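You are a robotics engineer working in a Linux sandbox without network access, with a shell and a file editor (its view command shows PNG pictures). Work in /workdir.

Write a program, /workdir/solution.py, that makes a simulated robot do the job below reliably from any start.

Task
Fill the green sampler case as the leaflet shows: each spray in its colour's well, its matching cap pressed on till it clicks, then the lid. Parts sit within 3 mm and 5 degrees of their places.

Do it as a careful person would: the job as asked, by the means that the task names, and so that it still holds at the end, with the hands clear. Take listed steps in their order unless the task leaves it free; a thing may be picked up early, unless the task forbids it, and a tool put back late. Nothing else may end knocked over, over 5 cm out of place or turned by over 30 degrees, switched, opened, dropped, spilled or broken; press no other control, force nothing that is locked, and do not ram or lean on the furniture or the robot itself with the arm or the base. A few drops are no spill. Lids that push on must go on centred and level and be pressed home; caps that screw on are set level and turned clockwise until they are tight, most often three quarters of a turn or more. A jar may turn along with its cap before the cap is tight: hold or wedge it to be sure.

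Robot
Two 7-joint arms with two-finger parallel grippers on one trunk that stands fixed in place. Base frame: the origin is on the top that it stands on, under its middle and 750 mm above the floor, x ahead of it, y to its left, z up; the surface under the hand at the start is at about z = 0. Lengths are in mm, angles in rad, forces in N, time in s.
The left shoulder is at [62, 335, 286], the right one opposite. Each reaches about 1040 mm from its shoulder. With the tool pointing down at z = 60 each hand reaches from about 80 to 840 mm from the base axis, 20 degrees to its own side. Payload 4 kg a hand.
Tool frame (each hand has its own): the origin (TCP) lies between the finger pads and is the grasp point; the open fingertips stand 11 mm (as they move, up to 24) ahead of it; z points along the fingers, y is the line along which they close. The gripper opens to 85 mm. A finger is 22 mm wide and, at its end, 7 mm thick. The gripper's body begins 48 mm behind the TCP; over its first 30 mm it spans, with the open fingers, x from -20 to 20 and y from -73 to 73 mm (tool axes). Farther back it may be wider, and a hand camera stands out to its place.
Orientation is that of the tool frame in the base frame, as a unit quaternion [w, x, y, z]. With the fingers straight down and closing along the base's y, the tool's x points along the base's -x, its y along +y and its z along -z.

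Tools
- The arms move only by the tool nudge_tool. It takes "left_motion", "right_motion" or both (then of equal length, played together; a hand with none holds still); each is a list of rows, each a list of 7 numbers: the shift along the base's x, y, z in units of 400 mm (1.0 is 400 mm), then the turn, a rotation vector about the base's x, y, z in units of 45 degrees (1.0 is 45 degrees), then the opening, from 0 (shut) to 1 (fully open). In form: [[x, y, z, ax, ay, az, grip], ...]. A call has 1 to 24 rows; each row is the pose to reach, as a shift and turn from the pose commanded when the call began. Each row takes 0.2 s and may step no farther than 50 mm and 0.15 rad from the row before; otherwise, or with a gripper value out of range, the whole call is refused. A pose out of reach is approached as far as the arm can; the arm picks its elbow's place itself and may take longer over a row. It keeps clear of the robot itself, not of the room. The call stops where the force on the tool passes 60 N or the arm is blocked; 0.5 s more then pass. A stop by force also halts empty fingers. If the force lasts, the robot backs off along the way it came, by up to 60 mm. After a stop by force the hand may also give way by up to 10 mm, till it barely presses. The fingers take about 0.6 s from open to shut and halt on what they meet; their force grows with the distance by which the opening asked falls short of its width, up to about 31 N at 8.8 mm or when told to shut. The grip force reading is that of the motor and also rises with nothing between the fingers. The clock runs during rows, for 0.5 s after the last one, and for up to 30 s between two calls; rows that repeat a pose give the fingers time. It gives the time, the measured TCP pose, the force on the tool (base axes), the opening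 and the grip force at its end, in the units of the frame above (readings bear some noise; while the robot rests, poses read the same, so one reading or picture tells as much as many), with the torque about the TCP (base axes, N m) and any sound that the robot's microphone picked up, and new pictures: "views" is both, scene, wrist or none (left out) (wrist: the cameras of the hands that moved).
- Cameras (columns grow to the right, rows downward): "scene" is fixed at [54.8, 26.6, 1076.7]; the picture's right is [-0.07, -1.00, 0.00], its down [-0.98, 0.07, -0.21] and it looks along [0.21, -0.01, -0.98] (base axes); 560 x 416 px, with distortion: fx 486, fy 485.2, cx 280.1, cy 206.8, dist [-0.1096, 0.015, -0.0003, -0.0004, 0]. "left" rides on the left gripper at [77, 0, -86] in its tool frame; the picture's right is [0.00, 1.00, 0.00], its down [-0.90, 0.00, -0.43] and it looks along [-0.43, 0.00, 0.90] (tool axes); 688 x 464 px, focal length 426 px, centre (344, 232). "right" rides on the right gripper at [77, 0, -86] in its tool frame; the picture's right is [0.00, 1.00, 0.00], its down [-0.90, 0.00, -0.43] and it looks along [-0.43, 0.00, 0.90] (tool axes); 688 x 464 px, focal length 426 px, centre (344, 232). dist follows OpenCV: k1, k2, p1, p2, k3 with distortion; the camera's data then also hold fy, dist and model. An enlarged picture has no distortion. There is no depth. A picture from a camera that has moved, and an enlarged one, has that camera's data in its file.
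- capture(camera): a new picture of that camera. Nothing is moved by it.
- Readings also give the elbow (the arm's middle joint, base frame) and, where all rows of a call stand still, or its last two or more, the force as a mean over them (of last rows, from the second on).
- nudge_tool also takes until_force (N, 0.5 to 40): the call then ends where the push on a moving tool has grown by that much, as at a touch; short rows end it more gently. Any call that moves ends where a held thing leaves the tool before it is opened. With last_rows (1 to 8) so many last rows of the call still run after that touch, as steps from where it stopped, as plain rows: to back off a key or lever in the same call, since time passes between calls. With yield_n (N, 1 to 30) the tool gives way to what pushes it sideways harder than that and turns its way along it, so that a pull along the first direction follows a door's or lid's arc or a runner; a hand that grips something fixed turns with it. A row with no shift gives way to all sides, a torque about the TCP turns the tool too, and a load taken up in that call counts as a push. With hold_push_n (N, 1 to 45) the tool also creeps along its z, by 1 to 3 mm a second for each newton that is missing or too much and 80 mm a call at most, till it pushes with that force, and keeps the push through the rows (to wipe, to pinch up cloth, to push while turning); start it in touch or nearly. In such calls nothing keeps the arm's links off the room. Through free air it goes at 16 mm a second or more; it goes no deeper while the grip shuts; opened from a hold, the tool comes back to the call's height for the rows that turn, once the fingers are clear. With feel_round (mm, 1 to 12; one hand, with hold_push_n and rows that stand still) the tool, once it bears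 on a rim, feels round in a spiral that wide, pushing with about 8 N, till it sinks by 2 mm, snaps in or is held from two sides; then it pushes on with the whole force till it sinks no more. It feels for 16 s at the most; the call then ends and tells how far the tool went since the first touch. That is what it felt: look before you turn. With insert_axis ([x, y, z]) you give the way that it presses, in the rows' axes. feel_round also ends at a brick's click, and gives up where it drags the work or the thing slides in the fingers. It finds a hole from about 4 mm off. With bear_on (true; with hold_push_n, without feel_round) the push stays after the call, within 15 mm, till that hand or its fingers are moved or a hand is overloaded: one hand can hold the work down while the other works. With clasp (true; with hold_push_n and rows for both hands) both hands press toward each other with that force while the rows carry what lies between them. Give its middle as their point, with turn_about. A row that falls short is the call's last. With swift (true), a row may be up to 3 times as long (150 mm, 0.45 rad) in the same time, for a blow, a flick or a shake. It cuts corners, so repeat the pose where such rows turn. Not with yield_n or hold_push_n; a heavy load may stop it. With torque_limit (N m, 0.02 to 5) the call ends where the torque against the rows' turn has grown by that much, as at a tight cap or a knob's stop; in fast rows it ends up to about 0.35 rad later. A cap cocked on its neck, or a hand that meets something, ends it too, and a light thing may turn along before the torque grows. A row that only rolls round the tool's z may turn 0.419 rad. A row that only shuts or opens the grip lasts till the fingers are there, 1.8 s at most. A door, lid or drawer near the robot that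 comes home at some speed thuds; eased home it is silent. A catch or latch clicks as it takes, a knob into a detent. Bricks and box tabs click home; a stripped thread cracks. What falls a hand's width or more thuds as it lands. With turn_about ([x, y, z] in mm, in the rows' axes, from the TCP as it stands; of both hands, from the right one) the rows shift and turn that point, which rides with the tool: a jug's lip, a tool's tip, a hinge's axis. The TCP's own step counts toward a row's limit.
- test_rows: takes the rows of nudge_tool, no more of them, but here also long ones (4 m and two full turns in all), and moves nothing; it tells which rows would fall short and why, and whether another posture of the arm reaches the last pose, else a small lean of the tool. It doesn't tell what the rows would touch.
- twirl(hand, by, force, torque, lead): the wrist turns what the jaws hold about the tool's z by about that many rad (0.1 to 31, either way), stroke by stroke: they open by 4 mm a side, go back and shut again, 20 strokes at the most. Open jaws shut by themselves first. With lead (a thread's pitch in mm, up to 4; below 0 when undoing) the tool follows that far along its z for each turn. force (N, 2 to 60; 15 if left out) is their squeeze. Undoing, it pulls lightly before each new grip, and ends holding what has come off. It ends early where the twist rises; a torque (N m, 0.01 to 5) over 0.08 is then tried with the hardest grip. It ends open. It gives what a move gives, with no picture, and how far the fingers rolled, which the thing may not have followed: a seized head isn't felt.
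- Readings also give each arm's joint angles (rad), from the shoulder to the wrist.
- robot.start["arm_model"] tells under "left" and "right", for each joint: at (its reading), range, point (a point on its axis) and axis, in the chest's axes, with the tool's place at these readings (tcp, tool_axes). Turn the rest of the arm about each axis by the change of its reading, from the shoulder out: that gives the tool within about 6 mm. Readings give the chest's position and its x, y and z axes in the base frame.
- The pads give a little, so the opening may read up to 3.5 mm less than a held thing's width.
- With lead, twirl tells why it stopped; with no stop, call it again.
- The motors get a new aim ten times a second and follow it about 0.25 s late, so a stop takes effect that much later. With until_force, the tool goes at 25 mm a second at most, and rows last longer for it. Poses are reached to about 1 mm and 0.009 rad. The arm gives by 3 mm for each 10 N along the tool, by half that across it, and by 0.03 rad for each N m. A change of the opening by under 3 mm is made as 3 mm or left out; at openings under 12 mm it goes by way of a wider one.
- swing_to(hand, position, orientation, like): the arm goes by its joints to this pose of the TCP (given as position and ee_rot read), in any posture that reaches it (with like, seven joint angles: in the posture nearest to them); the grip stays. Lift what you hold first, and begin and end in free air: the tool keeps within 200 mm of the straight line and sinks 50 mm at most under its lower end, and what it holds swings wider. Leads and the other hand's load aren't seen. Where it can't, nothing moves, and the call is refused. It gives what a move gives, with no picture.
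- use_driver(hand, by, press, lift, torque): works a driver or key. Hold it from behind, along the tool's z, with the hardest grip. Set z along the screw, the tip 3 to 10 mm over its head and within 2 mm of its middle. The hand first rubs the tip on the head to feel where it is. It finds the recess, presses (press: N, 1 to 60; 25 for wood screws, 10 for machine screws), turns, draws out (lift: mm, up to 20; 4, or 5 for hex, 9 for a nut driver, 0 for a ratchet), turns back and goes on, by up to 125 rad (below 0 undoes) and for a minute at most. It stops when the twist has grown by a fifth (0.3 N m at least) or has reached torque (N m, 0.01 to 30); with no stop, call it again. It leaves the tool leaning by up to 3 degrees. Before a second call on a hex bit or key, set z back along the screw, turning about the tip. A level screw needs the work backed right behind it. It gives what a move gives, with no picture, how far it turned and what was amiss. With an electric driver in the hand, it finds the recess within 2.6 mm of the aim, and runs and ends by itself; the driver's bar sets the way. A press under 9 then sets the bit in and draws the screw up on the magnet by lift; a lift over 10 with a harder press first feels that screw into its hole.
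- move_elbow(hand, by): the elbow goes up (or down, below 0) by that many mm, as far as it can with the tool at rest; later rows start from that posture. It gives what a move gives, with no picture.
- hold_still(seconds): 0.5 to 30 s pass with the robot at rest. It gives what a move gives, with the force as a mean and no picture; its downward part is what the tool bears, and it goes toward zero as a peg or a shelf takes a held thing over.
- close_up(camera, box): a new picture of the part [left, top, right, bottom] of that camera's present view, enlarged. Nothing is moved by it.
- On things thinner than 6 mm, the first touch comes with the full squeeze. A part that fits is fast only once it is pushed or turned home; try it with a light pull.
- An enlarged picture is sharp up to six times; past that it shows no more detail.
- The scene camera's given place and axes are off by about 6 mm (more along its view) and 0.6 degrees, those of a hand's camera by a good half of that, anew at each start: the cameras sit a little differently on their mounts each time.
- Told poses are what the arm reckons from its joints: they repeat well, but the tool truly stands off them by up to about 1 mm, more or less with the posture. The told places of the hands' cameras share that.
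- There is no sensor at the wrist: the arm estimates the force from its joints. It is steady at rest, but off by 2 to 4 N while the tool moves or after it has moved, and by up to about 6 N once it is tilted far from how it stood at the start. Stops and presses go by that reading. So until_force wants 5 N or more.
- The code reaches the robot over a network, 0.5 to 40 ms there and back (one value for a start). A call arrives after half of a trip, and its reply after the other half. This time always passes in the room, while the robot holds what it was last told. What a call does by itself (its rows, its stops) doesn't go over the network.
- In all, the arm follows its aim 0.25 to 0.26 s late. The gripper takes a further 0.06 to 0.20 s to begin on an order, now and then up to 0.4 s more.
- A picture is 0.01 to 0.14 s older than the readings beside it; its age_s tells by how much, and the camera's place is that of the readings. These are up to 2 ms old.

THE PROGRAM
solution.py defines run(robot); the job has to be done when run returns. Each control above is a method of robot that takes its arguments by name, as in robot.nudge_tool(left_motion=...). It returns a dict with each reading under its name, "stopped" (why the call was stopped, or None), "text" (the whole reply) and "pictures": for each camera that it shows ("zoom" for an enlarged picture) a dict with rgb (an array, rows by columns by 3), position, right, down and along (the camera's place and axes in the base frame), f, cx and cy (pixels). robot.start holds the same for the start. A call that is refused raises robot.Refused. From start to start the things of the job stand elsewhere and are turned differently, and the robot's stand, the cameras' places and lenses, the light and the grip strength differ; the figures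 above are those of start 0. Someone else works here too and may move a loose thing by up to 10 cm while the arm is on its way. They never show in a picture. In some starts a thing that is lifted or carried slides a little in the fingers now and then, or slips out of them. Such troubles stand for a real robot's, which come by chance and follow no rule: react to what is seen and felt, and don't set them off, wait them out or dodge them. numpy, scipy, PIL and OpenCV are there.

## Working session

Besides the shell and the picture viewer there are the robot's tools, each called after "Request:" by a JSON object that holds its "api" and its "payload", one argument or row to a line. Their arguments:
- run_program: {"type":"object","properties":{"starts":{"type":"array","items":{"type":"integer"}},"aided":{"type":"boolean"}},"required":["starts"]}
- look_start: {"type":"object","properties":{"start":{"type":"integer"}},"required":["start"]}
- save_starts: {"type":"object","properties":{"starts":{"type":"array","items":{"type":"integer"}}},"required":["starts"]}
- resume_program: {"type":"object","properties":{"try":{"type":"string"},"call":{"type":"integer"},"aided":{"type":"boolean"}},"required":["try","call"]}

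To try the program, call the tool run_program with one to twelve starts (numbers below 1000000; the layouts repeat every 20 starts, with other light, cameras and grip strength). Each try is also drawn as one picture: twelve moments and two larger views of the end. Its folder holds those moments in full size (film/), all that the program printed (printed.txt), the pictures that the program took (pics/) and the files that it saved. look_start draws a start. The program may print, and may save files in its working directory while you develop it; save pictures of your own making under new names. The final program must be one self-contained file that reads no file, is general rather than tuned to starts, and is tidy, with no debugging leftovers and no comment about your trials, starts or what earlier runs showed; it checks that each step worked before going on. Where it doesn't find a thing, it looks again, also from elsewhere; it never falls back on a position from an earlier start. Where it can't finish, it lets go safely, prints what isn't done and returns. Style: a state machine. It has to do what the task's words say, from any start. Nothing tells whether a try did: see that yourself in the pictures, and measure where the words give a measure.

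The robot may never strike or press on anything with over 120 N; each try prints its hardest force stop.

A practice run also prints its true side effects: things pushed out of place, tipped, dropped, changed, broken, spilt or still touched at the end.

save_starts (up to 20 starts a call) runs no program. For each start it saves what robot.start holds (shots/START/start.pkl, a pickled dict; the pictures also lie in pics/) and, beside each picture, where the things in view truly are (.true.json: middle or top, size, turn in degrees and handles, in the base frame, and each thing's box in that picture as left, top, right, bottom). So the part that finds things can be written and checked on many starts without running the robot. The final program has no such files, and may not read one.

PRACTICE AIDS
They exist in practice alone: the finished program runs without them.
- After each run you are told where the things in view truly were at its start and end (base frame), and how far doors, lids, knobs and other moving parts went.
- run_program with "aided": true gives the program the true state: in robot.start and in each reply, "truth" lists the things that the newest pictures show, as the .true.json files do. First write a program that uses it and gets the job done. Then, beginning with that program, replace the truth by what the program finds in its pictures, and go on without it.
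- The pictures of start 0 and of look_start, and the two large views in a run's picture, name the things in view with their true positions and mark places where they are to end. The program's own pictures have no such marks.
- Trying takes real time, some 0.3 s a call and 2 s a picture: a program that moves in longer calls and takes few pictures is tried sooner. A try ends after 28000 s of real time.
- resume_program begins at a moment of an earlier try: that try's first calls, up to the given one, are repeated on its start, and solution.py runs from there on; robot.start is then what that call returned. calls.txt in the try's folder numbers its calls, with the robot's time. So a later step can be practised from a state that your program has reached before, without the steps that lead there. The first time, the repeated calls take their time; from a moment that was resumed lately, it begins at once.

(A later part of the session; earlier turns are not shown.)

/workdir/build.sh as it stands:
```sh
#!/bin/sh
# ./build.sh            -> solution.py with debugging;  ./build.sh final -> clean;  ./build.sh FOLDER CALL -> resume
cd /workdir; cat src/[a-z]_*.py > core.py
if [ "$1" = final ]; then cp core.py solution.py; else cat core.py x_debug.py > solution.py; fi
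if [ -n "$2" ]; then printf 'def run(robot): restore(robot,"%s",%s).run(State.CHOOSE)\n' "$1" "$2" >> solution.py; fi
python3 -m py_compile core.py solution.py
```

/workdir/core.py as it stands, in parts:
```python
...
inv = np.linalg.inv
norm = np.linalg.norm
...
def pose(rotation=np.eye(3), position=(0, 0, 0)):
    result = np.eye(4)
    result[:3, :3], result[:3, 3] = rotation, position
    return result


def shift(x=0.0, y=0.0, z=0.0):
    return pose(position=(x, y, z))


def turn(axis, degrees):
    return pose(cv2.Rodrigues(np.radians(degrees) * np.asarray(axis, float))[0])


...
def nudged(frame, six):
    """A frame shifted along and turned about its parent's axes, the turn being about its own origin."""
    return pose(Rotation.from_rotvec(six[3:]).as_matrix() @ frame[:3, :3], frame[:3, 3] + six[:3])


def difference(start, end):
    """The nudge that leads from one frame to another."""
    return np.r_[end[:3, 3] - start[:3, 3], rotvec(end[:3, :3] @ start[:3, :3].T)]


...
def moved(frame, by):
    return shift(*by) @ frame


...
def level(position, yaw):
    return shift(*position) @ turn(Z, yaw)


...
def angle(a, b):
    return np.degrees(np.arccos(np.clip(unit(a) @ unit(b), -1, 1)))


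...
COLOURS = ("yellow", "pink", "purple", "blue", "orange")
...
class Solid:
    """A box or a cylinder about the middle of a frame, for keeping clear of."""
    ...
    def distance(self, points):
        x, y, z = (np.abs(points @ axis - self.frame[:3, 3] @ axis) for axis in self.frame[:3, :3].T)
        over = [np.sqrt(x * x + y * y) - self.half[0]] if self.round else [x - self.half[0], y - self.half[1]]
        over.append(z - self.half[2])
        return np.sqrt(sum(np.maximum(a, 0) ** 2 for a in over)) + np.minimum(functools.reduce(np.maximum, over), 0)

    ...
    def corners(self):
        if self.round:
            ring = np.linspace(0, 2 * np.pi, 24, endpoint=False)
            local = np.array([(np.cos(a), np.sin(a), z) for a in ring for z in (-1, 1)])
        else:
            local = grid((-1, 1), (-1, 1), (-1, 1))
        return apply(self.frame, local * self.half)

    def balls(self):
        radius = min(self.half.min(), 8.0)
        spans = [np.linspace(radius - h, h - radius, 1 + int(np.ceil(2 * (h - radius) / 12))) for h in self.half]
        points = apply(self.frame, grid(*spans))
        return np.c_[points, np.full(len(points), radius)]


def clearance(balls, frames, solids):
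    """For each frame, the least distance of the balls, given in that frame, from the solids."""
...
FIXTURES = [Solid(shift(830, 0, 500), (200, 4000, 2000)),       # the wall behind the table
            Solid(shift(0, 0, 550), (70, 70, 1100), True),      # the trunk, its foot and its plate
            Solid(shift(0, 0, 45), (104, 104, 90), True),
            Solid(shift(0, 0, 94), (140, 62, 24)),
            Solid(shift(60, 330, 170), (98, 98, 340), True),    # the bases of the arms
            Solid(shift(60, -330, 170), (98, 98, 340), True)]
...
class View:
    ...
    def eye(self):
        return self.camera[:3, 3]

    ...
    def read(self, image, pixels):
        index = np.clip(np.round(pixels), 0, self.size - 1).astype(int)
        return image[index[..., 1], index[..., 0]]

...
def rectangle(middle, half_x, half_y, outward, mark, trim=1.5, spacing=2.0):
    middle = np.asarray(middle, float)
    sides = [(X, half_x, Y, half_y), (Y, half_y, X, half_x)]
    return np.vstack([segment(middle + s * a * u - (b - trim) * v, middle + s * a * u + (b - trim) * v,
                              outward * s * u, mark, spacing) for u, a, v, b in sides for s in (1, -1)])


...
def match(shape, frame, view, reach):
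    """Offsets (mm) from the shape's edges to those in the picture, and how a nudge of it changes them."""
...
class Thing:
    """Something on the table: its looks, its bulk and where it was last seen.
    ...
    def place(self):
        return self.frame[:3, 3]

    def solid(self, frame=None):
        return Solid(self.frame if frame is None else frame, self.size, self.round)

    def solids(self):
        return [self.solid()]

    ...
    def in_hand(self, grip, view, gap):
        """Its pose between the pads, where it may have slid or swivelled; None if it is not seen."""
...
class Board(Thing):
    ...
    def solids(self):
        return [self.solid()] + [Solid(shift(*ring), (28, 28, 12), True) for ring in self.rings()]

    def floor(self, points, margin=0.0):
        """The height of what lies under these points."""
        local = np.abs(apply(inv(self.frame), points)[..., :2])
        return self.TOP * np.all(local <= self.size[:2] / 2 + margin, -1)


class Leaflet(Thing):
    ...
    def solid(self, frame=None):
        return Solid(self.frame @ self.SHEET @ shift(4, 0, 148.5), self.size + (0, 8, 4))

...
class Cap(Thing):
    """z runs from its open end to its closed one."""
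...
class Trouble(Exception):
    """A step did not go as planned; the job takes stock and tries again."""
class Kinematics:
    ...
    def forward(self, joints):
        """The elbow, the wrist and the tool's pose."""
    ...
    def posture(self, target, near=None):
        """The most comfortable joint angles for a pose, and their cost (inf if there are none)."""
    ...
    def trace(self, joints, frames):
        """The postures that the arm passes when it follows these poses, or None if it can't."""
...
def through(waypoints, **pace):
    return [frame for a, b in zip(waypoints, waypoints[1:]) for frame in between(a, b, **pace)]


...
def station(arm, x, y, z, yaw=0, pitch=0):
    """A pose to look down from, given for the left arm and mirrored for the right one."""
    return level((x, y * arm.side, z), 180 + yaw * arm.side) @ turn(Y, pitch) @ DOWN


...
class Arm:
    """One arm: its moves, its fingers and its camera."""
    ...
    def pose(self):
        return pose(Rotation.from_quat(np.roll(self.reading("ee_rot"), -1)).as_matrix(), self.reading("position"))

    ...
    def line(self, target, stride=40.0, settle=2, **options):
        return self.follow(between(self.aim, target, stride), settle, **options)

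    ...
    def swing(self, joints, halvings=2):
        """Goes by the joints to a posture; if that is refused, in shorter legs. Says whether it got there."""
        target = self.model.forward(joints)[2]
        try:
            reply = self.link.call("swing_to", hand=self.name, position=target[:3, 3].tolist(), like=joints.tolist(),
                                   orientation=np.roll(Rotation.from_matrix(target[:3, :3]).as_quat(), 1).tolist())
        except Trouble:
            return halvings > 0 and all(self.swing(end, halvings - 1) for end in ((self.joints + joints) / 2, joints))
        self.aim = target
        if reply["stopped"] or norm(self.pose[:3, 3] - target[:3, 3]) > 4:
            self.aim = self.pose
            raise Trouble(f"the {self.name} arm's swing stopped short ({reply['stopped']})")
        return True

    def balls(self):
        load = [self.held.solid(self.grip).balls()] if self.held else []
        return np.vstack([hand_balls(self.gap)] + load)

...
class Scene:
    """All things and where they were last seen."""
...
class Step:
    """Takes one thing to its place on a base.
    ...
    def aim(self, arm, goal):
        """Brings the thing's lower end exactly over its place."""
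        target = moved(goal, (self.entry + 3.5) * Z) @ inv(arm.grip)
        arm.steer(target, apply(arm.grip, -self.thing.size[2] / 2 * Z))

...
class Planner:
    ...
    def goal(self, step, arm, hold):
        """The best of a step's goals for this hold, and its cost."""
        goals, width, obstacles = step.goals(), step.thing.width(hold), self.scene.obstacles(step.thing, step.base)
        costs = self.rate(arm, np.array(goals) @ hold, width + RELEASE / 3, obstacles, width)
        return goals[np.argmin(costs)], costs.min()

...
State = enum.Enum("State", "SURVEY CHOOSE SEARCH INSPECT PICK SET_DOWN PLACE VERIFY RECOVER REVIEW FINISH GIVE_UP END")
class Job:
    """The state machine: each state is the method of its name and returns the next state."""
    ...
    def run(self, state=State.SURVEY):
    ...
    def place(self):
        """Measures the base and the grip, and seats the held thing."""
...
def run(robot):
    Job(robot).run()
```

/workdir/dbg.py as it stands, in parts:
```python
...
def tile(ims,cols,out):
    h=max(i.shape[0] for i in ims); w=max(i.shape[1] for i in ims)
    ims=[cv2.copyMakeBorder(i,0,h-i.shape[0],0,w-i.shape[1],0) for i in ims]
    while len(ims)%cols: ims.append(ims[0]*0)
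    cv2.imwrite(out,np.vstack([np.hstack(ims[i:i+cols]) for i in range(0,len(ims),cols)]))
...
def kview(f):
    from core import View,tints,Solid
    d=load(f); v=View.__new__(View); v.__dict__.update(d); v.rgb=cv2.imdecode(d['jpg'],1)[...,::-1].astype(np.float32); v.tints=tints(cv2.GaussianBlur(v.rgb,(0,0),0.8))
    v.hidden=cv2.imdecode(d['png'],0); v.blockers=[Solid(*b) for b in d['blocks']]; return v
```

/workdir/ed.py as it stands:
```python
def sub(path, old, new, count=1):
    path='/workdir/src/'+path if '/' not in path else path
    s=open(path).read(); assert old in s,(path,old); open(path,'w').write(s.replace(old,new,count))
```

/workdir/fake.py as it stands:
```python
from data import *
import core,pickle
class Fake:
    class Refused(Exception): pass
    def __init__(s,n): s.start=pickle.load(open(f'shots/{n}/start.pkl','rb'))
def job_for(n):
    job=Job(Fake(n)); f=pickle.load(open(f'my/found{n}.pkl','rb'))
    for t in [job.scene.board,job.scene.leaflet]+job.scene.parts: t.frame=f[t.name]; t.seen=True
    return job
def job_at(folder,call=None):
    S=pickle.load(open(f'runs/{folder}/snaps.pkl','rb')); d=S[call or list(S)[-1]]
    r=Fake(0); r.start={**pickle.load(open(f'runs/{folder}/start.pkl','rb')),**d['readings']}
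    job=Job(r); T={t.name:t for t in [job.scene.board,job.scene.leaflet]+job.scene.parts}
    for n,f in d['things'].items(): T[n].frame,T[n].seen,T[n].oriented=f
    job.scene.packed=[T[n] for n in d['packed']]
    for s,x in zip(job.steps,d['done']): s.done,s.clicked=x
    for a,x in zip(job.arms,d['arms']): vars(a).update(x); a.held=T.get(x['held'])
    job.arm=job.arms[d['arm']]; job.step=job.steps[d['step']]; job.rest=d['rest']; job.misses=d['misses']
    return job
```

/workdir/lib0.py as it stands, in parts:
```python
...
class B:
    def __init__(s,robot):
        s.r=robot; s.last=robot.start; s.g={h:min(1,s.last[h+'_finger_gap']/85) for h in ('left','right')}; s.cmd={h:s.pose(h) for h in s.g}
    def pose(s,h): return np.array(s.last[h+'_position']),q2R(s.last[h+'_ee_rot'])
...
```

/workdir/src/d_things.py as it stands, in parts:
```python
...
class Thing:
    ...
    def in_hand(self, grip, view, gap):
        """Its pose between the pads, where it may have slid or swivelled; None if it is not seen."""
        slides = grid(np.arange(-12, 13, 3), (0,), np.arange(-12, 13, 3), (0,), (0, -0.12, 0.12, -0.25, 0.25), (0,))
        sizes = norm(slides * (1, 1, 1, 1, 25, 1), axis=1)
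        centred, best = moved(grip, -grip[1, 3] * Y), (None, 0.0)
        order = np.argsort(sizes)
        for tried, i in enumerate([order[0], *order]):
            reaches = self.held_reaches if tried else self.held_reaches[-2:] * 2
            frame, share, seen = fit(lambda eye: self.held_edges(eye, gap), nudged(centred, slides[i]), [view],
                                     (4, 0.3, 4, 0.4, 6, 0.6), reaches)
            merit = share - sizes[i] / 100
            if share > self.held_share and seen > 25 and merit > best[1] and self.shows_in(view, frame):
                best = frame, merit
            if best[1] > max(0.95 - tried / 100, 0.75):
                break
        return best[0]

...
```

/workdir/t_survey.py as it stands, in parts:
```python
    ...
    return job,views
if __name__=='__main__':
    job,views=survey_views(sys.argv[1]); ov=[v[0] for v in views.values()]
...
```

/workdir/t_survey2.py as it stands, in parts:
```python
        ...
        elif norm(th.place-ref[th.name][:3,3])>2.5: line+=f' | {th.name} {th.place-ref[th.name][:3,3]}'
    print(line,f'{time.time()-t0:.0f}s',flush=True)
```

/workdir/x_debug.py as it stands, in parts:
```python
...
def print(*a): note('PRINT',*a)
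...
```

View /workdir/my/m1.png

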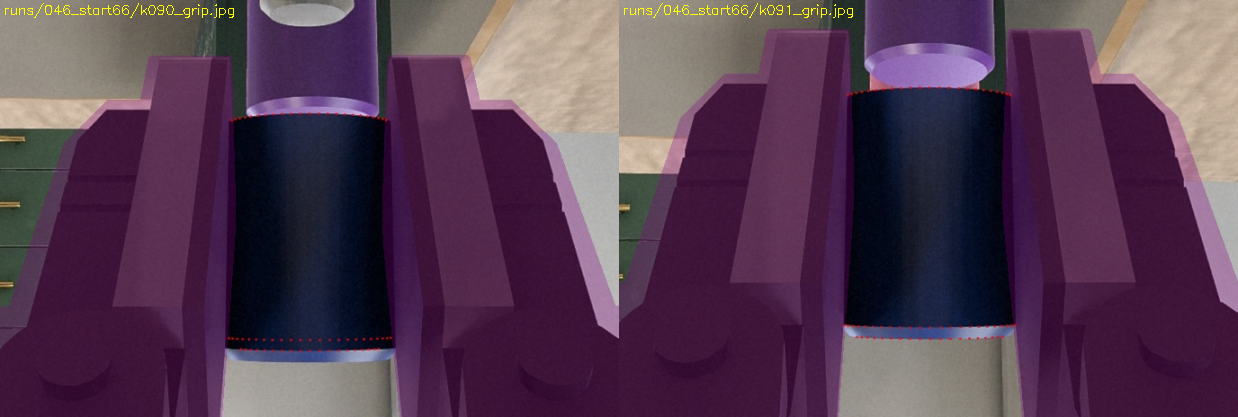

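```bash
cd /workdir && cat > t_held2.py <<'E'
import re,glob,sys,time,numpy as np
from core import *
from dbg import kview
np.set_printoptions(precision=1,suppress=True,linewidth=200)
sc=Scene(); T={t.name:t for t in sc.parts}
rows=[]
for lg in sorted(glob.glob('runs/03[6-9]_*/log.txt')+glob.glob('runs/04[0-9]_*/log.txt')):
    for l in open(lg):
        m=re.match(r'\d+ (PICK|PLACE|SET_DOWN) (.*) #',l)
        if m: name=m[2]
        m=re.match(r'\d+ +(grip|NOGRIP) (\S+) (\S+) \[(.*?)\] (\S+) err \[(.*?)\] (k\d+)',l)
        if m:
            d=np.array(m[4].split(),float); e=np.array(m[6].split(),float); g=glob.glob(lg[:-7]+m[7]+'*.pkl')
            if g and (norm(d[:3])>1.5 or norm(e)>3): rows.append((g[0],name,float(m[2]),d,float(m[5]),e))
out=[]
for f,name,sh,d,gap,err in rows[int(sys.argv[1])::2]:
    v=kview(f); th=T[name]; F=v.frame; t=time.time()
    g=th.in_hand(nudged(F,-d/np.r_[1,1,1,57.3,57.3,57.3]),v,gap)
    if g is None: print(f[5:22],f[-13:-9],name,'NONE',sh,err); continue
    e=err+v.tool[:3,:3]@(g[:3,3]-F[:3,3]); out.append((norm(err),norm(e),time.time()-t))
    if norm(e-err)>0.7 or norm(e)>3: print(f[5:17],f[-13:-9],name,sh,d,err,'->',e,(difference(F,g)*57.3)[3:])
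np.set_printoptions(precision=2);print(len(out),np.percentile(out,[10,50,90,98],axis=0).T)
E
(python3 t_held2.py 0 > my/a.txt & python3 t_held2.py 1 > my/b.txt; wait; cat my/a.txt my/b.txt)
```

```text
036_start1/k k080 blue cap 0.79 [-3.6 -0.   4.9 -0.2 -0.1  0.3] [-4.8  2.7 -2.2] -> [ 0.8 -0.6 -0.6] [ 0.2  0.1 -0.3]
036_start8/k058_g k058 pink cap NONE 0.71 [-1.2  3.7  5.3]
036_start8/k062_g k062 pink cap NONE 0.71 [1.1 5.  5.3]
036_start8/k k069 pink cap 0.69 [ 2.7 -0.1 -4.2 -0.1 -2.   0.1] [1.2 4.  3.2] -> [ 3.8 15.5  8.4] [ 0.1 -0.9 -0. ]
036_start8/k073_g k073 pink cap NONE 0.71 [0.8 4.1 3. ]
037_start11/ k112 lid 1.0 [0.1 0.  0.1 0.  0.2 0. ] [ 0.7  0.1 -3.2] -> [ 0.7  0.1 -3.2] [0. 0. 0.]
037_start15/ k112 lid 1.0 [ 0.   0.2 -0.4  0.1 -0.4 -0.1] [-2.2 -0.3 -2.3] -> [-2.2 -0.3 -2.3] [-0. -0. -0.]
037_start3/k k078 blue cap 1.0 [-2.9 -0.   2.8 -0.5 -1.1  1. ] [-1.3  1.5 -0.7] -> [-0.5  1.  -0.5] [0.1 0.1 0.2]
037_start5/k k091 orange cap 1.0 [ 1.2  0.1 -2.6  0.  -0.8 -0.1] [ 0.6 -2.2  2.3] -> [ 0.6 -2.2  2.3] [0. 0. 0.]
037_start6/k k093 orange cap 0.84 [ 3.1 -0.4 -4.8 -0.1  1.3  0.2] [-4.5  3.   0.6] -> [ 0.2  0.1 -0.9] [ 0.1 -1.4 -0.2]
037_start6/k k097 orange cap 0.98 [ 1.  -0.5 -1.1  0.3  0.2 -0.5] [-1.9 -0.1 -0.6] -> [-0.4 -0.5 -0.7] [-0.3 -0.3  0.5]
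038_start24/ k016 pink spray 0.91 [-1.4 -0.   1.4 -0.8  0.5  0.5] [-2.7  0.4 -1.7] -> [-2.6  0.4 -1.6] [ 0.  -0.1 -0. ]
038_start29/ k005 insert 0.93 [-0.6  0.   5.2 -0.  -0.7  0. ] [ 1.  -0.5 -1.4] -> [ 0.3 -0.6 -0.5] [0.  0.8 0.1]
038_start32/ k016 pink spray 0.95 [-0.7  0.   1.2 -0.3  0.9  0.2] [-2.2 -0.1 -2.4] -> [-2.2 -0.1 -2.4] [ 0. -0. -0.]
038_start36/ k097 orange cap 0.98 [11.9 -0.1 16.4 -0.1  4.3  0.2] [  4.3   0.6 -27.2] -> [ 34.5   3.8 -11.7] [-0.1  3.5  0.6]
038_start36/k101_ k101 orange cap NONE 0.84 [-13.4  -1.7 -64.9]
038_start36/k105_ k105 orange cap NONE 0.3 [-18.1 -27.5 -77.4]
038_start38/ k037 orange spray 0.9 [-1.7  0.1  1.7  0.6  1.  -0.4] [-1.7  0.5 -2.4] -> [-1.7  0.5 -2.4] [-0.  0.  0.]
039_start20/ k088 purple cap 0.9 [ 3.5  0.  -5.5  0.   8.7 -0.1] [ 0.7 -4.1 -0.1] -> [ 0.8 -3.8 -0.1] [-0.  -0.2  0.1]
039_start25/ k112 lid 1.0 [-0.1 -0.1  2.1  0.  -4.2  0.1] [-28.5  -1.4   0.7] -> [-28.5  -1.4   0.7] [0. 0. 0.]
039_start25/ k118 lid 0.91 [ -1.5  -0.1   4.5   0.1 -21.3  -0.2] [14.1 -2.3  4.8] -> [ 6.4 -0.8  1.7] [-0.  0. -0.]
039_start25/ k125 lid 1.0 [ 0.1 -0.   0.   0.  -0.1 -0.1] [-2.9  0.3 -0.8] -> [-2.9  0.3 -0.8] [ 0. -0.  0.]
039_start35/ k049 yellow cap 1.0 [-0.8  0.   0.9  0.  -0.7  0. ] [-1.9  0.9 -2.6] -> [-1.9  0.9 -2.6] [ 0. -0. -0.]
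039_start37/ k048 yellow cap 1.0 [-1.4 -0.   0.6  0.  -0.5 -0.1] [-0.3 -0.  -0.8] -> [-0.8  0.7  0.2] [ 0.   0.7 -0. ]
040_start43/ k063 pink cap 1.0 [ 0.4  0.   1.8 -0.  -0.1  0.2] [0.  0.2 0.1] -> [ 0.3 -0.6 -1.4] [0. 0. 0.]
040_start50/ k034 blue spray 0.9 [-2.2  0.   1.  -0.1 -3.   0. ] [-1.6  2.5 -1.7] -> [-1.4  2.2 -1.7] [-0.   0.6  0.1]
046_start66/ k090 blue cap 0.95 [-3.1 -0.  -0.  -0.1  5.4  0.2] [ 0.2 -5.7 -2.2] -> [ 0.2 -5.7 -2.2] [0. 0. 0.]
046_start66/ k116 lid 1.0 [-0.1  0.1 19.3 -0.  -0.5  0. ] [-0.7  0.  -2.5] -> [-0.6  2.9 -2.5] [-0.  0.  0.]
046_start70/ k034 blue spray 0.98 [-1.8 -0.   1.  -0.  -1.8  0. ] [-2.2  3.  -2.7] -> [-2.2  2.9 -2.7] [-0. -0.  0.]
046_start70/ k041 orange spray 1.0 [-1.5 -0.   0.8 -0.  -1.8  0. ] [-1.5  2.7 -1.7] -> [-1.5  2.7 -1.7] [-0.  -0.1  0. ]
046_start70/ k079 purple cap 1.0 [-0.5  0.   0.5  0.  -0.4 -0. ] [-0.2  1.8 -3.7] -> [-0.2  1.8 -3.7] [ 0.  0. -0.]
046_start71/ k076 purple cap 0.89 [ 2.2 -0.  -5.9 -0.  -0.1  0.1] [-1.5 -5.7  0.2] -> [-0.7 -0.6 -1.2] [ 0.2  1.2 -0.5]
114 [[ 0.86  1.69  3.49 12.74]
 [ 0.87  1.61  3.28 15.05]
 [ 0.02  0.07  0.28  6.9 ]]
036_start8/k061_g k061 pink cap NONE 0.69 [1.  4.8 2.9]
036_start8/k065_g k065 pink cap NONE 0.66 [-0.4  0.4  1.1]
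036_start8/k070_g k070 pink cap NONE 0.67 [-0.3  0.5  0.7]
037_start11/ k109 lid 0.97 [-0.1 -0.   1.  -0.  -0.2 -0.6] [ 0.4  0.7 -3.4] -> [ 0.4  0.7 -3.4] [-0.  0. -0.]
037_start14/ k080 blue cap 1.0 [-2.9  0.   4.2 -0.1  0.  -0.2] [-0.8 -0.  -7.6] -> [-0.4 -0.2 -1.3] [ 0.2 -0.   0.1]
037_start15/ k018 pink spray 0.81 [-1.3  0.   2.2 -0.2  1.6  0.2] [-3.9 -0.8 -2.3] -> [-1.9 -0.6 -1.1] [ 0.2 -1.2 -0.2]
037_start15/ k111 lid 1.0 [ 0.1  0.  -0.  -0.2  0.  -0. ] [-1.6 -1.7 -2. ] -> [-1.6 -1.7 -2. ] [ 0.  0. -0.]
037_start5/k k083 blue cap 1.0 [ 1.6  0.1 -2.7  0.1 -0.6 -0.2] [ 0.4 -2.   3. ] -> [ 0.4 -2.   3. ] [-0.  0.  0.]
037_start6/k k036 orange spray 0.86 [-1.8  0.   1.8  0.5  1.2 -0.3] [-2.8  0.9 -2.5] -> [-2.8  0.9 -2.5] [-0. -0. -0.]
037_start6/k k086 orange cap 1.0 [-4.  -0.1  2.1 -0.  -6.1 -0. ] [ 1.2 -3.2 -0.1] -> [-0.6  0.2 -0.6] [-0.1  6.3 -0.4]
038_start24/ k023 purple spray 0.88 [-1.4  0.   1.7  0.4  1.3 -0.3] [-2.2  1.2 -1.9] -> [-2.2  1.2 -1.9] [-0.  -0.2  0. ]
038_start29/ k132 lid 0.95 [-0.9  0.1  5.   0.1  0.3  0.2] [-1.  -0.3 -2. ] -> [-0.1 -0.  -2. ] [ 0.  0. -0.]
038_start32/ k063 pink cap 0.92 [ 2.5  0.2 -3.5 -0.3 -0.   0.8] [ 2.9 -4.1 -1. ] -> [ 2.9 -4.1 -1. ] [ 0.  -0.1 -0. ]
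038_start33/ k087 blue cap 1.0 [-1.   0.   1.1 -0.  -0.8  0. ] [-1.  -0.4 -2.9] -> [-1.  -0.4 -2.9] [-0.  0.  0.]
038_start36/ k094 orange cap 0.82 [12.7  0.1 -2.2 -0.  20.7  0.1] [ 8.3 11.3 -4.1] -> [ 7.9 10.9 -4.3] [-0.   0.3  0.1]
038_start36/k098_ k098 orange cap NONE 0.77 [ -7.4  -1.4 -50.2]
038_start36/k102_ k102 orange cap NONE 0.68 [-24.   -3.6 -80.9]
039_start20/ k089 purple cap 0.93 [ 0.   0.  -0.   0.  -0.  -0.1] [ 0.7 -4.7 -0.7] -> [ 0.7 -4.6 -0.7] [0.  0.  0.1]
039_start25/ k063 pink cap 1.0 [-1.7  0.1  0.2 -0.2 -0.2  0.3] [ 0.3 -0.4 -1.3] -> [ 0.9 -1.2 -2.5] [ 0.   0.1 -0.2]
039_start25/ k115 lid 1.0 [ -1.6   0.    3.7   0.  -18.4  -0.2] [21.6 -4.2  6.6] -> [21.6 -4.2  6.6] [0. 0. 0.]
039_start35/ k078 purple cap 1.0 [-0.5  0.   0.6 -0.  -0.4  0. ] [-1.9  0.8 -2.2] -> [-1.9  0.8 -2.2] [-0. -0.  0.]
043_start58/ k082 purple cap 0.98 [ 1.7  0.  -1.9  0.   1.1  0. ] [1.7 2.7 1.1] -> [1.7 2.7 1.1] [0. 0. 0.]
043_start66/ k089 pink cap 0.95 [ 1.5 -0.5 -3.   0.2  0.5 -0.3] [ 2.7 -0.3 -1.1] -> [ 1.  -0.6 -1.2] [-0.2 -0.1  0.2]
046_start66/ k091 blue cap 1.0 [ 3.   0.  -4.5 -0.  -0.4  0.1] [-0.1 -0.  -0.5] -> [ 0.2 -5.1 -2.2] [ 0.   0.5 -0.1]
046_start69/ k076 purple cap 0.96 [ 0.6 -0.  -0.7 -0.   0.3 -0.1] [0.4 3.4 2.4] -> [0.4 3.4 2.4] [-0. -0.  0.]
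046_start70/ k078 purple cap 1.0 [-0.6  0.  -0.4  0.  -1.3 -0. ] [-0.4  1.5 -3.5] -> [-0.4  1.5 -3.5] [ 0. -0. -0.]
046_start71/ k064 pink cap 0.97 [-0.3 -0.   0.4 -0.  -0.4  0. ] [ 1.  -0.2 -2.9] -> [ 1.  -0.2 -2.8] [ 0.   0.1 -0. ]
046_start71/ k077 purple cap 0.96 [ 0.2  0.1 -0.5 -0.1 -1.3  0.2] [ 0.4 -1.3  4.8] -> [ 0.4 -1.3  4.7] [ 0.1  0.  -0.1]
046_start73/ k038 orange spray 0.9 [-2.  -0.1  2.6  0.4  1.4 -0.2] [-2.7  0.7 -2.3] -> [-2.8  0.7 -2.4] [-0.1 -0.  -0. ]
113 [[0.7  1.51 3.59 7.04]
 [0.71 1.51 3.47 5.45]
 [0.02 0.07 0.21 0.51]]
```

```bash
cd /workdir && python3 - <<'E'
from ed import sub
sub('d_things.py','''        order = np.argsort(sizes)
        for tried, i in enumerate([order[0], *order]):
''','''        order, least_tries = np.argsort(sizes), 0
        for tried, i in enumerate([order[0], *order]):
''')
sub('d_things.py','''                best = frame, merit
            if best[1] > max(0.95 - tried / 100, 0.75):
                break
''','''                best, least_tries = (frame, merit), 60 * (norm(frame[:3, 3] - centred[:3, 3]) > 2)
            if best[1] > max(0.95 - tried / 100, 0.75) and tried >= least_tries:
                break
''')
E
./build.sh; (python3 t_held2.py 0 > my/a2.txt & python3 t_held2.py 1 > my/b2.txt; wait; diff <(cat my/a.txt my/b.txt) <(cat my/a2.txt my/b2.txt) | grep -E "^[<>]")
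```

```text
< 039_start20/ k088 purple cap 0.9 [ 3.5  0.  -5.5  0.   8.7 -0.1] [ 0.7 -4.1 -0.1] -> [ 0.8 -3.8 -0.1] [-0.  -0.2  0.1]
> 039_start20/ k088 purple cap 0.9 [ 3.5  0.  -5.5  0.   8.7 -0.1] [ 0.7 -4.1 -0.1] -> [ 0.1  0.4 -0.4] [ 0.1 -8.1 -0. ]
< 040_start43/ k063 pink cap 1.0 [ 0.4  0.   1.8 -0.  -0.1  0.2] [0.  0.2 0.1] -> [ 0.3 -0.6 -1.4] [0. 0. 0.]
< 046_start66/ k090 blue cap 0.95 [-3.1 -0.  -0.  -0.1  5.4  0.2] [ 0.2 -5.7 -2.2] -> [ 0.2 -5.7 -2.2] [0. 0. 0.]
> 046_start66/ k090 blue cap 0.95 [-3.1 -0.  -0.  -0.1  5.4  0.2] [ 0.2 -5.7 -2.2] -> [-0.1 -0.5 -0.9] [-0.  -0.2  0.1]
<  [ 0.87  1.61  3.28 15.05]
<  [ 0.02  0.07  0.28  6.9 ]]
>  [ 0.86  1.55  3.23 15.05]
>  [ 0.02  0.18  3.85  7.89]]
< 039_start25/ k063 pink cap 1.0 [-1.7  0.1  0.2 -0.2 -0.2  0.3] [ 0.3 -0.4 -1.3] -> [ 0.9 -1.2 -2.5] [ 0.   0.1 -0.2]
> 039_start25/ k063 pink cap 1.0 [-1.7  0.1  0.2 -0.2 -0.2  0.3] [ 0.3 -0.4 -1.3] -> [ 0.6 -1.5 -2.5] [-0.1  0.1 -0.3]
<  [0.02 0.07 0.21 0.51]]
>  [0.03 0.32 3.67 4.18]]
```

```bash
cd /workdir && cat t_map.py; cat t_carry.py; cat data.py
```

```text
from fake import *
import sys
job=job_at('040_start47'); step=job.step; cap=step.thing; P=job.planner
for c in job.scene.caps[2:]: c.seen=False
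holds=step.holds()+step.handling_holds()+step.clearing_holds()
xs=[int(a) for a in sys.argv[1].split(',')]; ys=[int(a) for a in sys.argv[2].split(',')]
print('    ',' '.join(f'{y:4d}' for y in ys))
for x in xs:
    line=f'{x:4d}'
    for y in ys:
        n=''
        for yaw in (0,45,90,135):
            z=job.scene.board.floor(np.array([x,y,0.]))+8.5
            cap.frame=level((x,y,z),yaw)@turn(Y,90)
            if min(s.distance(cap.place) for s in job.scene.obstacles(cap))<9: n+='#'; continue
            n+='o' if any(P.takes(step,[(arm,h,c) for h,c in holds]) for arm in job.arms[::1 if y>0 else -1]) else '-'
        line+=' '+n
    print(line,flush=True)
from fake import *
import sys,glob,time
np.set_printoptions(precision=0,suppress=True,linewidth=170)
PATH=[]
def put(arm,j,f):
    r=arm.link.readings; r[arm.name+'_joint angles']=list(j); r[arm.name+'_position']=f[:3,3].tolist(); r[arm.name+'_ee_rot']=np.roll(Rotation.from_matrix(f[:3,:3]).as_quat(),1).tolist(); arm.aim=f
def follow(self,frames,settle=0,free=True,**k):
    js=self.model.trace(self.joints,through([self.aim]+list(frames),stride=20,degrees=4))
    if js is None: raise Trouble('trace')
    PATH.extend([(*f[:3,3],0.2,0) for f in frames]); put(self,js[-1],frames[-1])
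def swing(self,joints,h=2):
    a=self.joints; T=np.abs(joints-a).max()/0.35
    PATH.extend([(*self.model.forward(j)[2][:3,3],T/20,1) for j in np.linspace(a,joints,20)]); put(self,joints,self.model.forward(joints)[2]); return True
Arm.follow=follow; Arm.swing=swing
R=[]
for folder in sys.argv[1:]:
    folder=folder.split('/')[-1]; S=pickle.load(open(f'runs/{folder}/snaps.pkl','rb'))
    for call,d in S.items():
        if not d['arms'][d['arm']]['held']: continue
        job=job_at(folder,call); arm,step=job.arm,job.step; PATH.clear(); t0=time.time()
        if not step.base.seen: continue
        try:
            if job.rest is not None: job.go_above(job.rest@inv(arm.grip))
            else:
                goal,c=job.planner.goal(step,arm,inv(arm.grip))
                job.go(arm,job.planner.viewpoints(step,arm,goal)[0])
        except Trouble as e: print(folder,call,step.thing.name,e); continue
        P=np.array(PATH); risk=np.maximum(np.maximum(170-P[:,0],P[:,0]-480),np.maximum(-340-P[:,1],P[:,1]-520))>0
        R.append((P[:,3].sum(),P[risk,3].sum(),P[:,2].max(),P[:,4].any(),P[:,3]@P[:,2],time.time()-t0))
        if R[-1][1]>3: print(folder,call,step.thing.name,np.round(R[-1][:4],1),P[0,:3],P[:,:3].min(0),P[:,:3].max(0))
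R=np.array(R); print(len(R),'time %.0f risky %.0f swings %d meanz %.0f cpu %.0f'%(R[:,0].sum(),R[:,1].sum(),R[:,3].sum(),R[:,4].sum()/R[:,0].sum(),R[:,5].sum()))
import glob,json,dbg,numpy as np
from core import *
def truth(s):
    out={}
    for f in glob.glob(f'shots/{s%20}/pics/*.true.json'):
        for t in json.load(open(f))['things']: out[short(t['name'])]=t
    return out
def short(n):
    w=n.split()
    return w[0]+' cap' if w[-1]=='cap' else w[0]+' spray' if w[-1]=='spray' else w[-1]
def views(s,ks=(1,2,3)):
    d=glob.glob(f'runs/009_start{s}')+glob.glob(f'runs/01[01]_start{s}')
    return [dbg.view(f'{d[0]}/{h}{k}.pkl') for h in ('left','right') for k in ks]
STARTS=[s for s in range(20) if s!=10]
```

```bash
cd /workdir && cat > t_dry.py <<'E'
from fake import *
import sys,time,traceback,builtins
np.set_printoptions(precision=0,suppress=True,linewidth=170)
def put(arm,j,f):
    r=arm.link.readings; r[arm.name+'_joint angles']=list(j); r[arm.name+'_position']=f[:3,3].tolist(); r[arm.name+'_ee_rot']=np.roll(Rotation.from_matrix(f[:3,:3]).as_quat(),1).tolist(); arm.aim=f
def follow(self,frames,settle=0,free=True,**k):
    frames=list(frames); js=self.model.trace(self.joints,through([self.aim]+frames,stride=20,degrees=4))
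    if js is None: raise Trouble('trace')
    put(self,js[-1],frames[-1]); self.link.readings[self.name+'_finger_gap']=max(self.opening,self.width if self.held else 0); return dict(stopped=None)
def swing(self,joints,h=2): put(self,joints,self.model.forward(joints)[2]); return True
Arm.follow=follow; Arm.swing=swing; Arm.steer=lambda s,t,point=None: s.line(t)
class V:
    def __init__(s,arm): s.eye=(arm.pose@arm.mount)[:3,3]
    def among(s,x): return s
    without=among
    def reaches(s,p): return np.ones(1,bool)
Arm.look=lambda s,*a: V(s)
def see(s,t,v,g=None,slack=None): t.seen=True; return True
Scene.see=see; Scene.seek=see; Thing.find=lambda s,v,b:(s.frame,1)
def orient(s,v): s.oriented=min(angle(s.frame[:3,2],s.place-v.eye),angle(-s.frame[:3,2],s.place-v.eye))<75
Cap.orient=orient; Job.measure_grip=lambda s:True; Step.is_held=lambda s,a:True
def seat(s,arm,goal): arm.line(goal@inv(arm.grip)); s.clicked=True; return True
for c in (InsertStep,SprayStep,CapStep,LidStep): c.seat=seat
LOG=[]; core.print=lambda *a: LOG.append(f'{JOB.step.thing.name}: {a[0]}')
def gap(a,b): return min(clearance(a.solid(np.eye(4)).balls(),a.frame,b.solids())[0],60)
def layout(seed):
    r=np.random.default_rng(seed); n=int(r.choice([s for s in range(20) if s!=10])); job=job_for(n); sc=job.scene
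    placed=[sc.leaflet]+sc.sprays
    def drop(t,xs,ys,yaw,att,room,onboard=False):
        for _ in range(3000):
            f=level((r.uniform(*xs),r.uniform(*ys),0),yaw())@att
            fl=sc.board.floor(Solid(f,t.size,t.round).corners()); mid=sc.board.floor(f[:3,3])
            if onboard and fl.mean()<7: continue
            if mid==0 and fl.max()>0 and t.round: continue
            t.frame=moved(f,(fl.max() if not t.round else mid)*Z)
            if all(gap(t,o)>room for o in placed) and clearance(t.solid(np.eye(4)).balls(),t.frame,FIXTURES+sc.board.solids()[1:])[0]>min(room,20): placed.append(t); return
        raise RuntimeError
    bx,by=sc.board.place[:2]; U=lambda: r.uniform(-180,180)
    drop(sc.case,(bx-80,bx+60),(by-50,by+60),U,shift(z=16),25,True)
    drop(sc.insert,(bx+30,bx+160),(190,370),U,shift(z=23),20)
    drop(sc.lid,(bx+40,bx+140),(-275,-125),lambda: U() if r.random()<.4 else 90+r.normal(0,4),shift(z=35),20)
    for c in sc.caps:
        left=r.random()<.15
        drop(c,(bx-170,bx+160),(60,330) if left else (-385,-50),U,shift(z=8.5)@turn(Y,90) if r.random()<.9 else shift(z=11)@turn(X,180*r.integers(2)),ROOM); c.oriented=False
    for a in job.arms:
        f=station(a,330,210,310,55,-8); put(a,a.model.posture(f)[0],f)
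    return n,job
ROOM=14
if __name__=='__main__':
  for seed in range(int(sys.argv[1]),int(sys.argv[2]),int(sys.argv[3])):
    try: n,JOB=layout(seed)
    except RuntimeError: continue
    LOG.clear(); t0=time.time(); JOB.PATIENCE=6
    try: JOB.run(State.CHOOSE)
    except Exception: traceback.print_exc()
    ok=all(s.done for s in JOB.steps)
    print(seed,n,'ok' if ok else 'FAIL',f'{time.time()-t0:.0f}s',[l.replace('Trouble: ','') for l in LOG if 'filled' not in l][:4], '' if ok else (JOB.step.thing.place,JOB.step.thing.frame[:3,2]*10),flush=True)
E
python3 - <<'E'
from fake import *
from t_dry import gap
for n in range(20):
    if n==10: continue
    sc=job_for(n).scene; P=[sc.leaflet]+sc.parts
    print(n,[f'{min(gap(t,o) for o in P if o is not t):.0f}' for t in [sc.case,sc.insert,sc.lid]+sc.caps])
E
timeout 400 python3 t_dry.py 0 3 1
```

```text
0 ['47', '60', '22', '26', '60', '60', '22', '60']
1 ['24', '45', '50', '60', '50', '60', '50', '60']
2 ['46', '60', '26', '42', '29', '41', '44', '44']
3 ['60', '60', '30', '60', '31', '60', '60', '46']
4 ['33', '60', '53', '34', '37', '32', '40', '41']
5 ['36', '60', '48', '49', '60', '60', '35', '32']
6 ['60', '52', '33', '60', '49', '43', '60', '35']
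7 ['47', '17', '60', '32', '51', '55', '51', '47']
8 ['25', '29', '25', '60', '52', '38', '41', '60']
9 ['60', '49', '22', '60', '49', '60', '49', '60']
11 ['46', '29', '30', '42', '39', '19', '60', '60']
12 ['31', '36', '30', '15', '60', '31', '39', '60']
13 ['43', '60', '30', '57', '57', '27', '33', '60']
14 ['28', '28', '37', '50', '60', '47', '60', '37']
15 ['45', '60', '31', '43', '29', '44', '44', '60']
16 ['35', '36', '49', '56', '54', '37', '60', '54']
17 ['36', '60', '36', '60', '60', '48', '60', '53']
18 ['60', '41', '38', '30', '31', '60', '32', '32']
19 ['20', '53', '33', '26', '23', '26', '46', '60']
0 17 ok 31s ['orange cap: trace.'] 
1 8 FAIL 22s ['yellow cap: trace.', 'yellow cap: trace.', 'yellow cap: trace.', 'yellow cap: trace.'] (array([ 200., -120.,   18.]), array([ 9., -5.,  0.]))
2 16 ok 29s ['lid: trace.'] 
```

```bash
cd /workdir && python3 - <<'E'
s=open('t_dry.py').read()
s=s.replace('''    frames=list(frames); js=self.model.trace(self.joints,through([self.aim]+frames,stride=20,degrees=4))
    if js is None: raise Trouble('trace')
''','''    frames=list(frames); m=copy.copy(self.model); m.spare=lambda j: np.minimum(j-m.limits[:,0],m.limits[:,1]-j)-0.08
    js=m.trace(self.joints,through([self.aim]+frames,stride=20,degrees=4))
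    if js is None: raise Trouble('trace '+'>'.join(f.name for f in traceback.extract_stack()[2:-1])+f' {self.name} {np.round(self.joints,2).tolist()} {self.aim[:3,3]} {frames[-1][:3,3]}')
''')
open('t_dry.py','w').write(s)
E
timeout 400 python3 t_dry.py 0 3 1
```

```text
0 17 ok 33s ['orange cap: trace pick>descend>feel>line right [-1.05, 0.56, -0.95, 2.34, -0.14, 0.14, 1.16] [ 445. -318.  124.] [ 445. -318.   30.].'] 
1 8 FAIL 24s ['yellow cap: trace pick>engage>park>go>travel right [0.89, 0.51, -0.53, 2.07, 0.44, 1.0, 0.04] [186. -87. 111.] [ 330. -470.  330.].', 'yellow cap: trace pick>engage>park>go>travel left [0.99, 0.63, -0.43, 1.68, 0.32, 0.91, -1.03] [ 200. -120.  123.] [330. 470. 330.].', 'yellow cap: trace pick>engage>park>go>travel left [0.99, 0.63, -0.43, 1.68, 0.32, 0.91, -1.03] [ 200. -120.  123.] [330. 470. 330.].', 'yellow cap: trace pick>engage>park>go>travel left [0.68, 0.4, -0.62, 1.77, 0.27, 0.83, -0.91] [ 249. -104.  216.] [330. 470. 330.].'] (array([ 200., -120.,   18.]), array([ 9., -5.,  0.]))
2 16 ok 31s ['lid: trace place>go>travel left [0.63, 0.43, -0.29, 1.73, 0.14, 1.01, -1.54] [352.  14. 192.] [242. 182. 192.].'] 
```

```bash
cd /workdir && python3 - <<'E'
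s=open('t_dry.py').read()
a=s.index("    if js is None: raise"); b=s.index("\n",a)
s=s[:a]+'''    if js is None:
        st=[f.name for f in traceback.extract_stack()[2:-1]]
        j,c=self.model.posture(frames[-1],self.joints); js=[j]
        if not np.isfinite(c): raise Trouble('reach '+'>'.join(st))
        if 'travel' not in st: LOG.append('~'+st[1])'''+s[b:]
open('t_dry.py','w').write(s)
E
(timeout 570 python3 t_dry.py 0 200 2 > my/a.txt & timeout 570 python3 t_dry.py 1 200 2 > my/b.txt; wait; cat my/a.txt my/b.txt | cut -c1-260 | grep -v "\[\] $"; cat my/a.txt my/b.txt | wc -l)
```

```text
0 17 ok 30s ['~descend'] 
17 15 ok 47s ['pink cap: the left arm finds no free way.'] 
35
```

```bash
cd /workdir && sed -i 's/^ROOM=14/ROOM=8/' t_dry.py && (timeout 1700 python3 t_dry.py 100 400 2 > my/a.txt & timeout 1700 python3 t_dry.py 101 400 2 > my/b.txt; wait; cat my/a.txt my/b.txt | cut -c1-300 | grep -v "\[\] $"; cat my/a.txt my/b.txt | wc -l)
```

```text
Still running in the background as job /tmp/bash_jobs.1000/5ce1f59fc44a (pid 10955).
```

```bash
cat /tmp/bash_jobs.1000/5ce1f59fc44a/stdout /tmp/bash_jobs.1000/5ce1f59fc44a/stderr
```

```text
116 4 ok 30s ['~descend'] 
126 5 ok 41s ['purple cap: the left arm finds no free way.', '~descend'] 
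146 17 ok 25s ['~descend'] 
170 16 ok 31s ["orange cap: a pose is out of the right arm's reach."] 
180 4 ok 30s ["yellow cap: a pose is out of the right arm's reach."] 
186 0 ok 31s ["purple cap: a pose is out of the right arm's reach."] 
190 5 ok 48s ['pink cap: the right arm finds no free way.', 'pink cap: the right arm finds no free way.'] 
202 3 ok 34s ["purple cap: a pose is out of the left arm's reach."] 
204 15 FAIL 33s ['orange cap: no hand can take the orange cap.', 'orange cap: no hand can take the orange cap.', 'orange cap: no hand can take the orange cap.', 'orange cap: no hand can take the orange cap.'] (array([ 424., -149.,    8.]), array([ 0., 10.,  0.]))
103 11 FAIL 35s ['orange cap: no hand can take the orange cap.', 'orange cap: no hand can take the orange cap.', 'orange cap: no hand can take the orange cap.', 'orange cap: no hand can take the orange cap.'] (array([ 433., -157.,    8.]), array([8., 6., 0.]))
111 9 ok 43s ["pink cap: a pose is out of the right arm's reach."] 
113 5 FAIL 21s ['pink cap: no hand can take the pink cap.', 'pink cap: no hand can take the pink cap.', 'pink cap: no hand can take the pink cap.', 'pink cap: no hand can take the pink cap.'] (array([ 179., -354.,    8.]), array([10., -1.,  0.]))
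119 8 ok 30s ['~descend'] 
121 5 FAIL 50s ['yellow cap: the left arm finds no free way.', 'blue cap: no hand can take the blue cap.', 'blue cap: no hand can take the blue cap.', 'blue cap: no hand can take the blue cap.'] (array([ 135., -287.,    8.]), array([7., 7., 0.]))
129 11 ok 35s ["pink cap: a pose is out of the right arm's reach."] 
135 9 ok 50s ['orange cap: the left arm finds no free way.'] 
175 15 FAIL 43s ['orange cap: no hand can take the orange cap.', 'orange cap: no hand can take the orange cap.', 'orange cap: no hand can take the orange cap.', 'orange cap: no hand can take the orange cap.'] (array([ 430., -171.,    8.]), array([ 8., -6.,  0.]))
191 2 FAIL 21s ['yellow cap: no hand can take the yellow cap.', 'yellow cap: no hand can take the yellow cap.', 'yellow cap: no hand can take the yellow cap.', 'yellow cap: no hand can take the yellow cap.'] (array([ 486., -149.,    8.]), array([5., 8., 0.]))
205 11 ok 34s ['orange cap: the left arm finds no free way.'] 
107
```

```bash
cd /workdir && cat > t_dryplot.py <<'E'
import sys
from t_dry import *
import t_dry
ims=[]
for a in sys.argv[1:]:
    seed,c=a.split(':'); n,job=layout(int(seed)); sc=job.scene; cap=sc.caps[COLOURS.index(c)]
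    im=np.full((400,400,3),255,np.uint8)
    px=lambda P: np.int32(np.c_[200-(P[:,1]-cap.place[1])*2,200-(P[:,0]-cap.place[0])*2])
    def poly(s,col): cv2.fillConvexPoly(im,cv2.convexHull(px(s.corners())),col)
    poly(sc.board.solid(),(200,200,200))
    for s in FIXTURES[1:]+sc.leaflet.solids(): poly(s,(150,100,100))
    for t in sc.parts: poly(t.solid(),(0,0,255) if t is cap else (0,100,0))
    d=min(sc.board.solid().distance(cap.solid().corners()*(1,1,0)+4*Z))
    cv2.putText(im,f'{a} board {d:.1f}',(5,15),0,.5,(0,0,0)); cv2.rectangle(im,(0,0),(399,399),0); ims.append(im)
dbg.tile(ims,3,'my/m1.png')
E
python3 t_dryplot.py 204:orange 103:orange 113:pink 121:blue 175:orange 191:yellow
```

```text
(no output)
```

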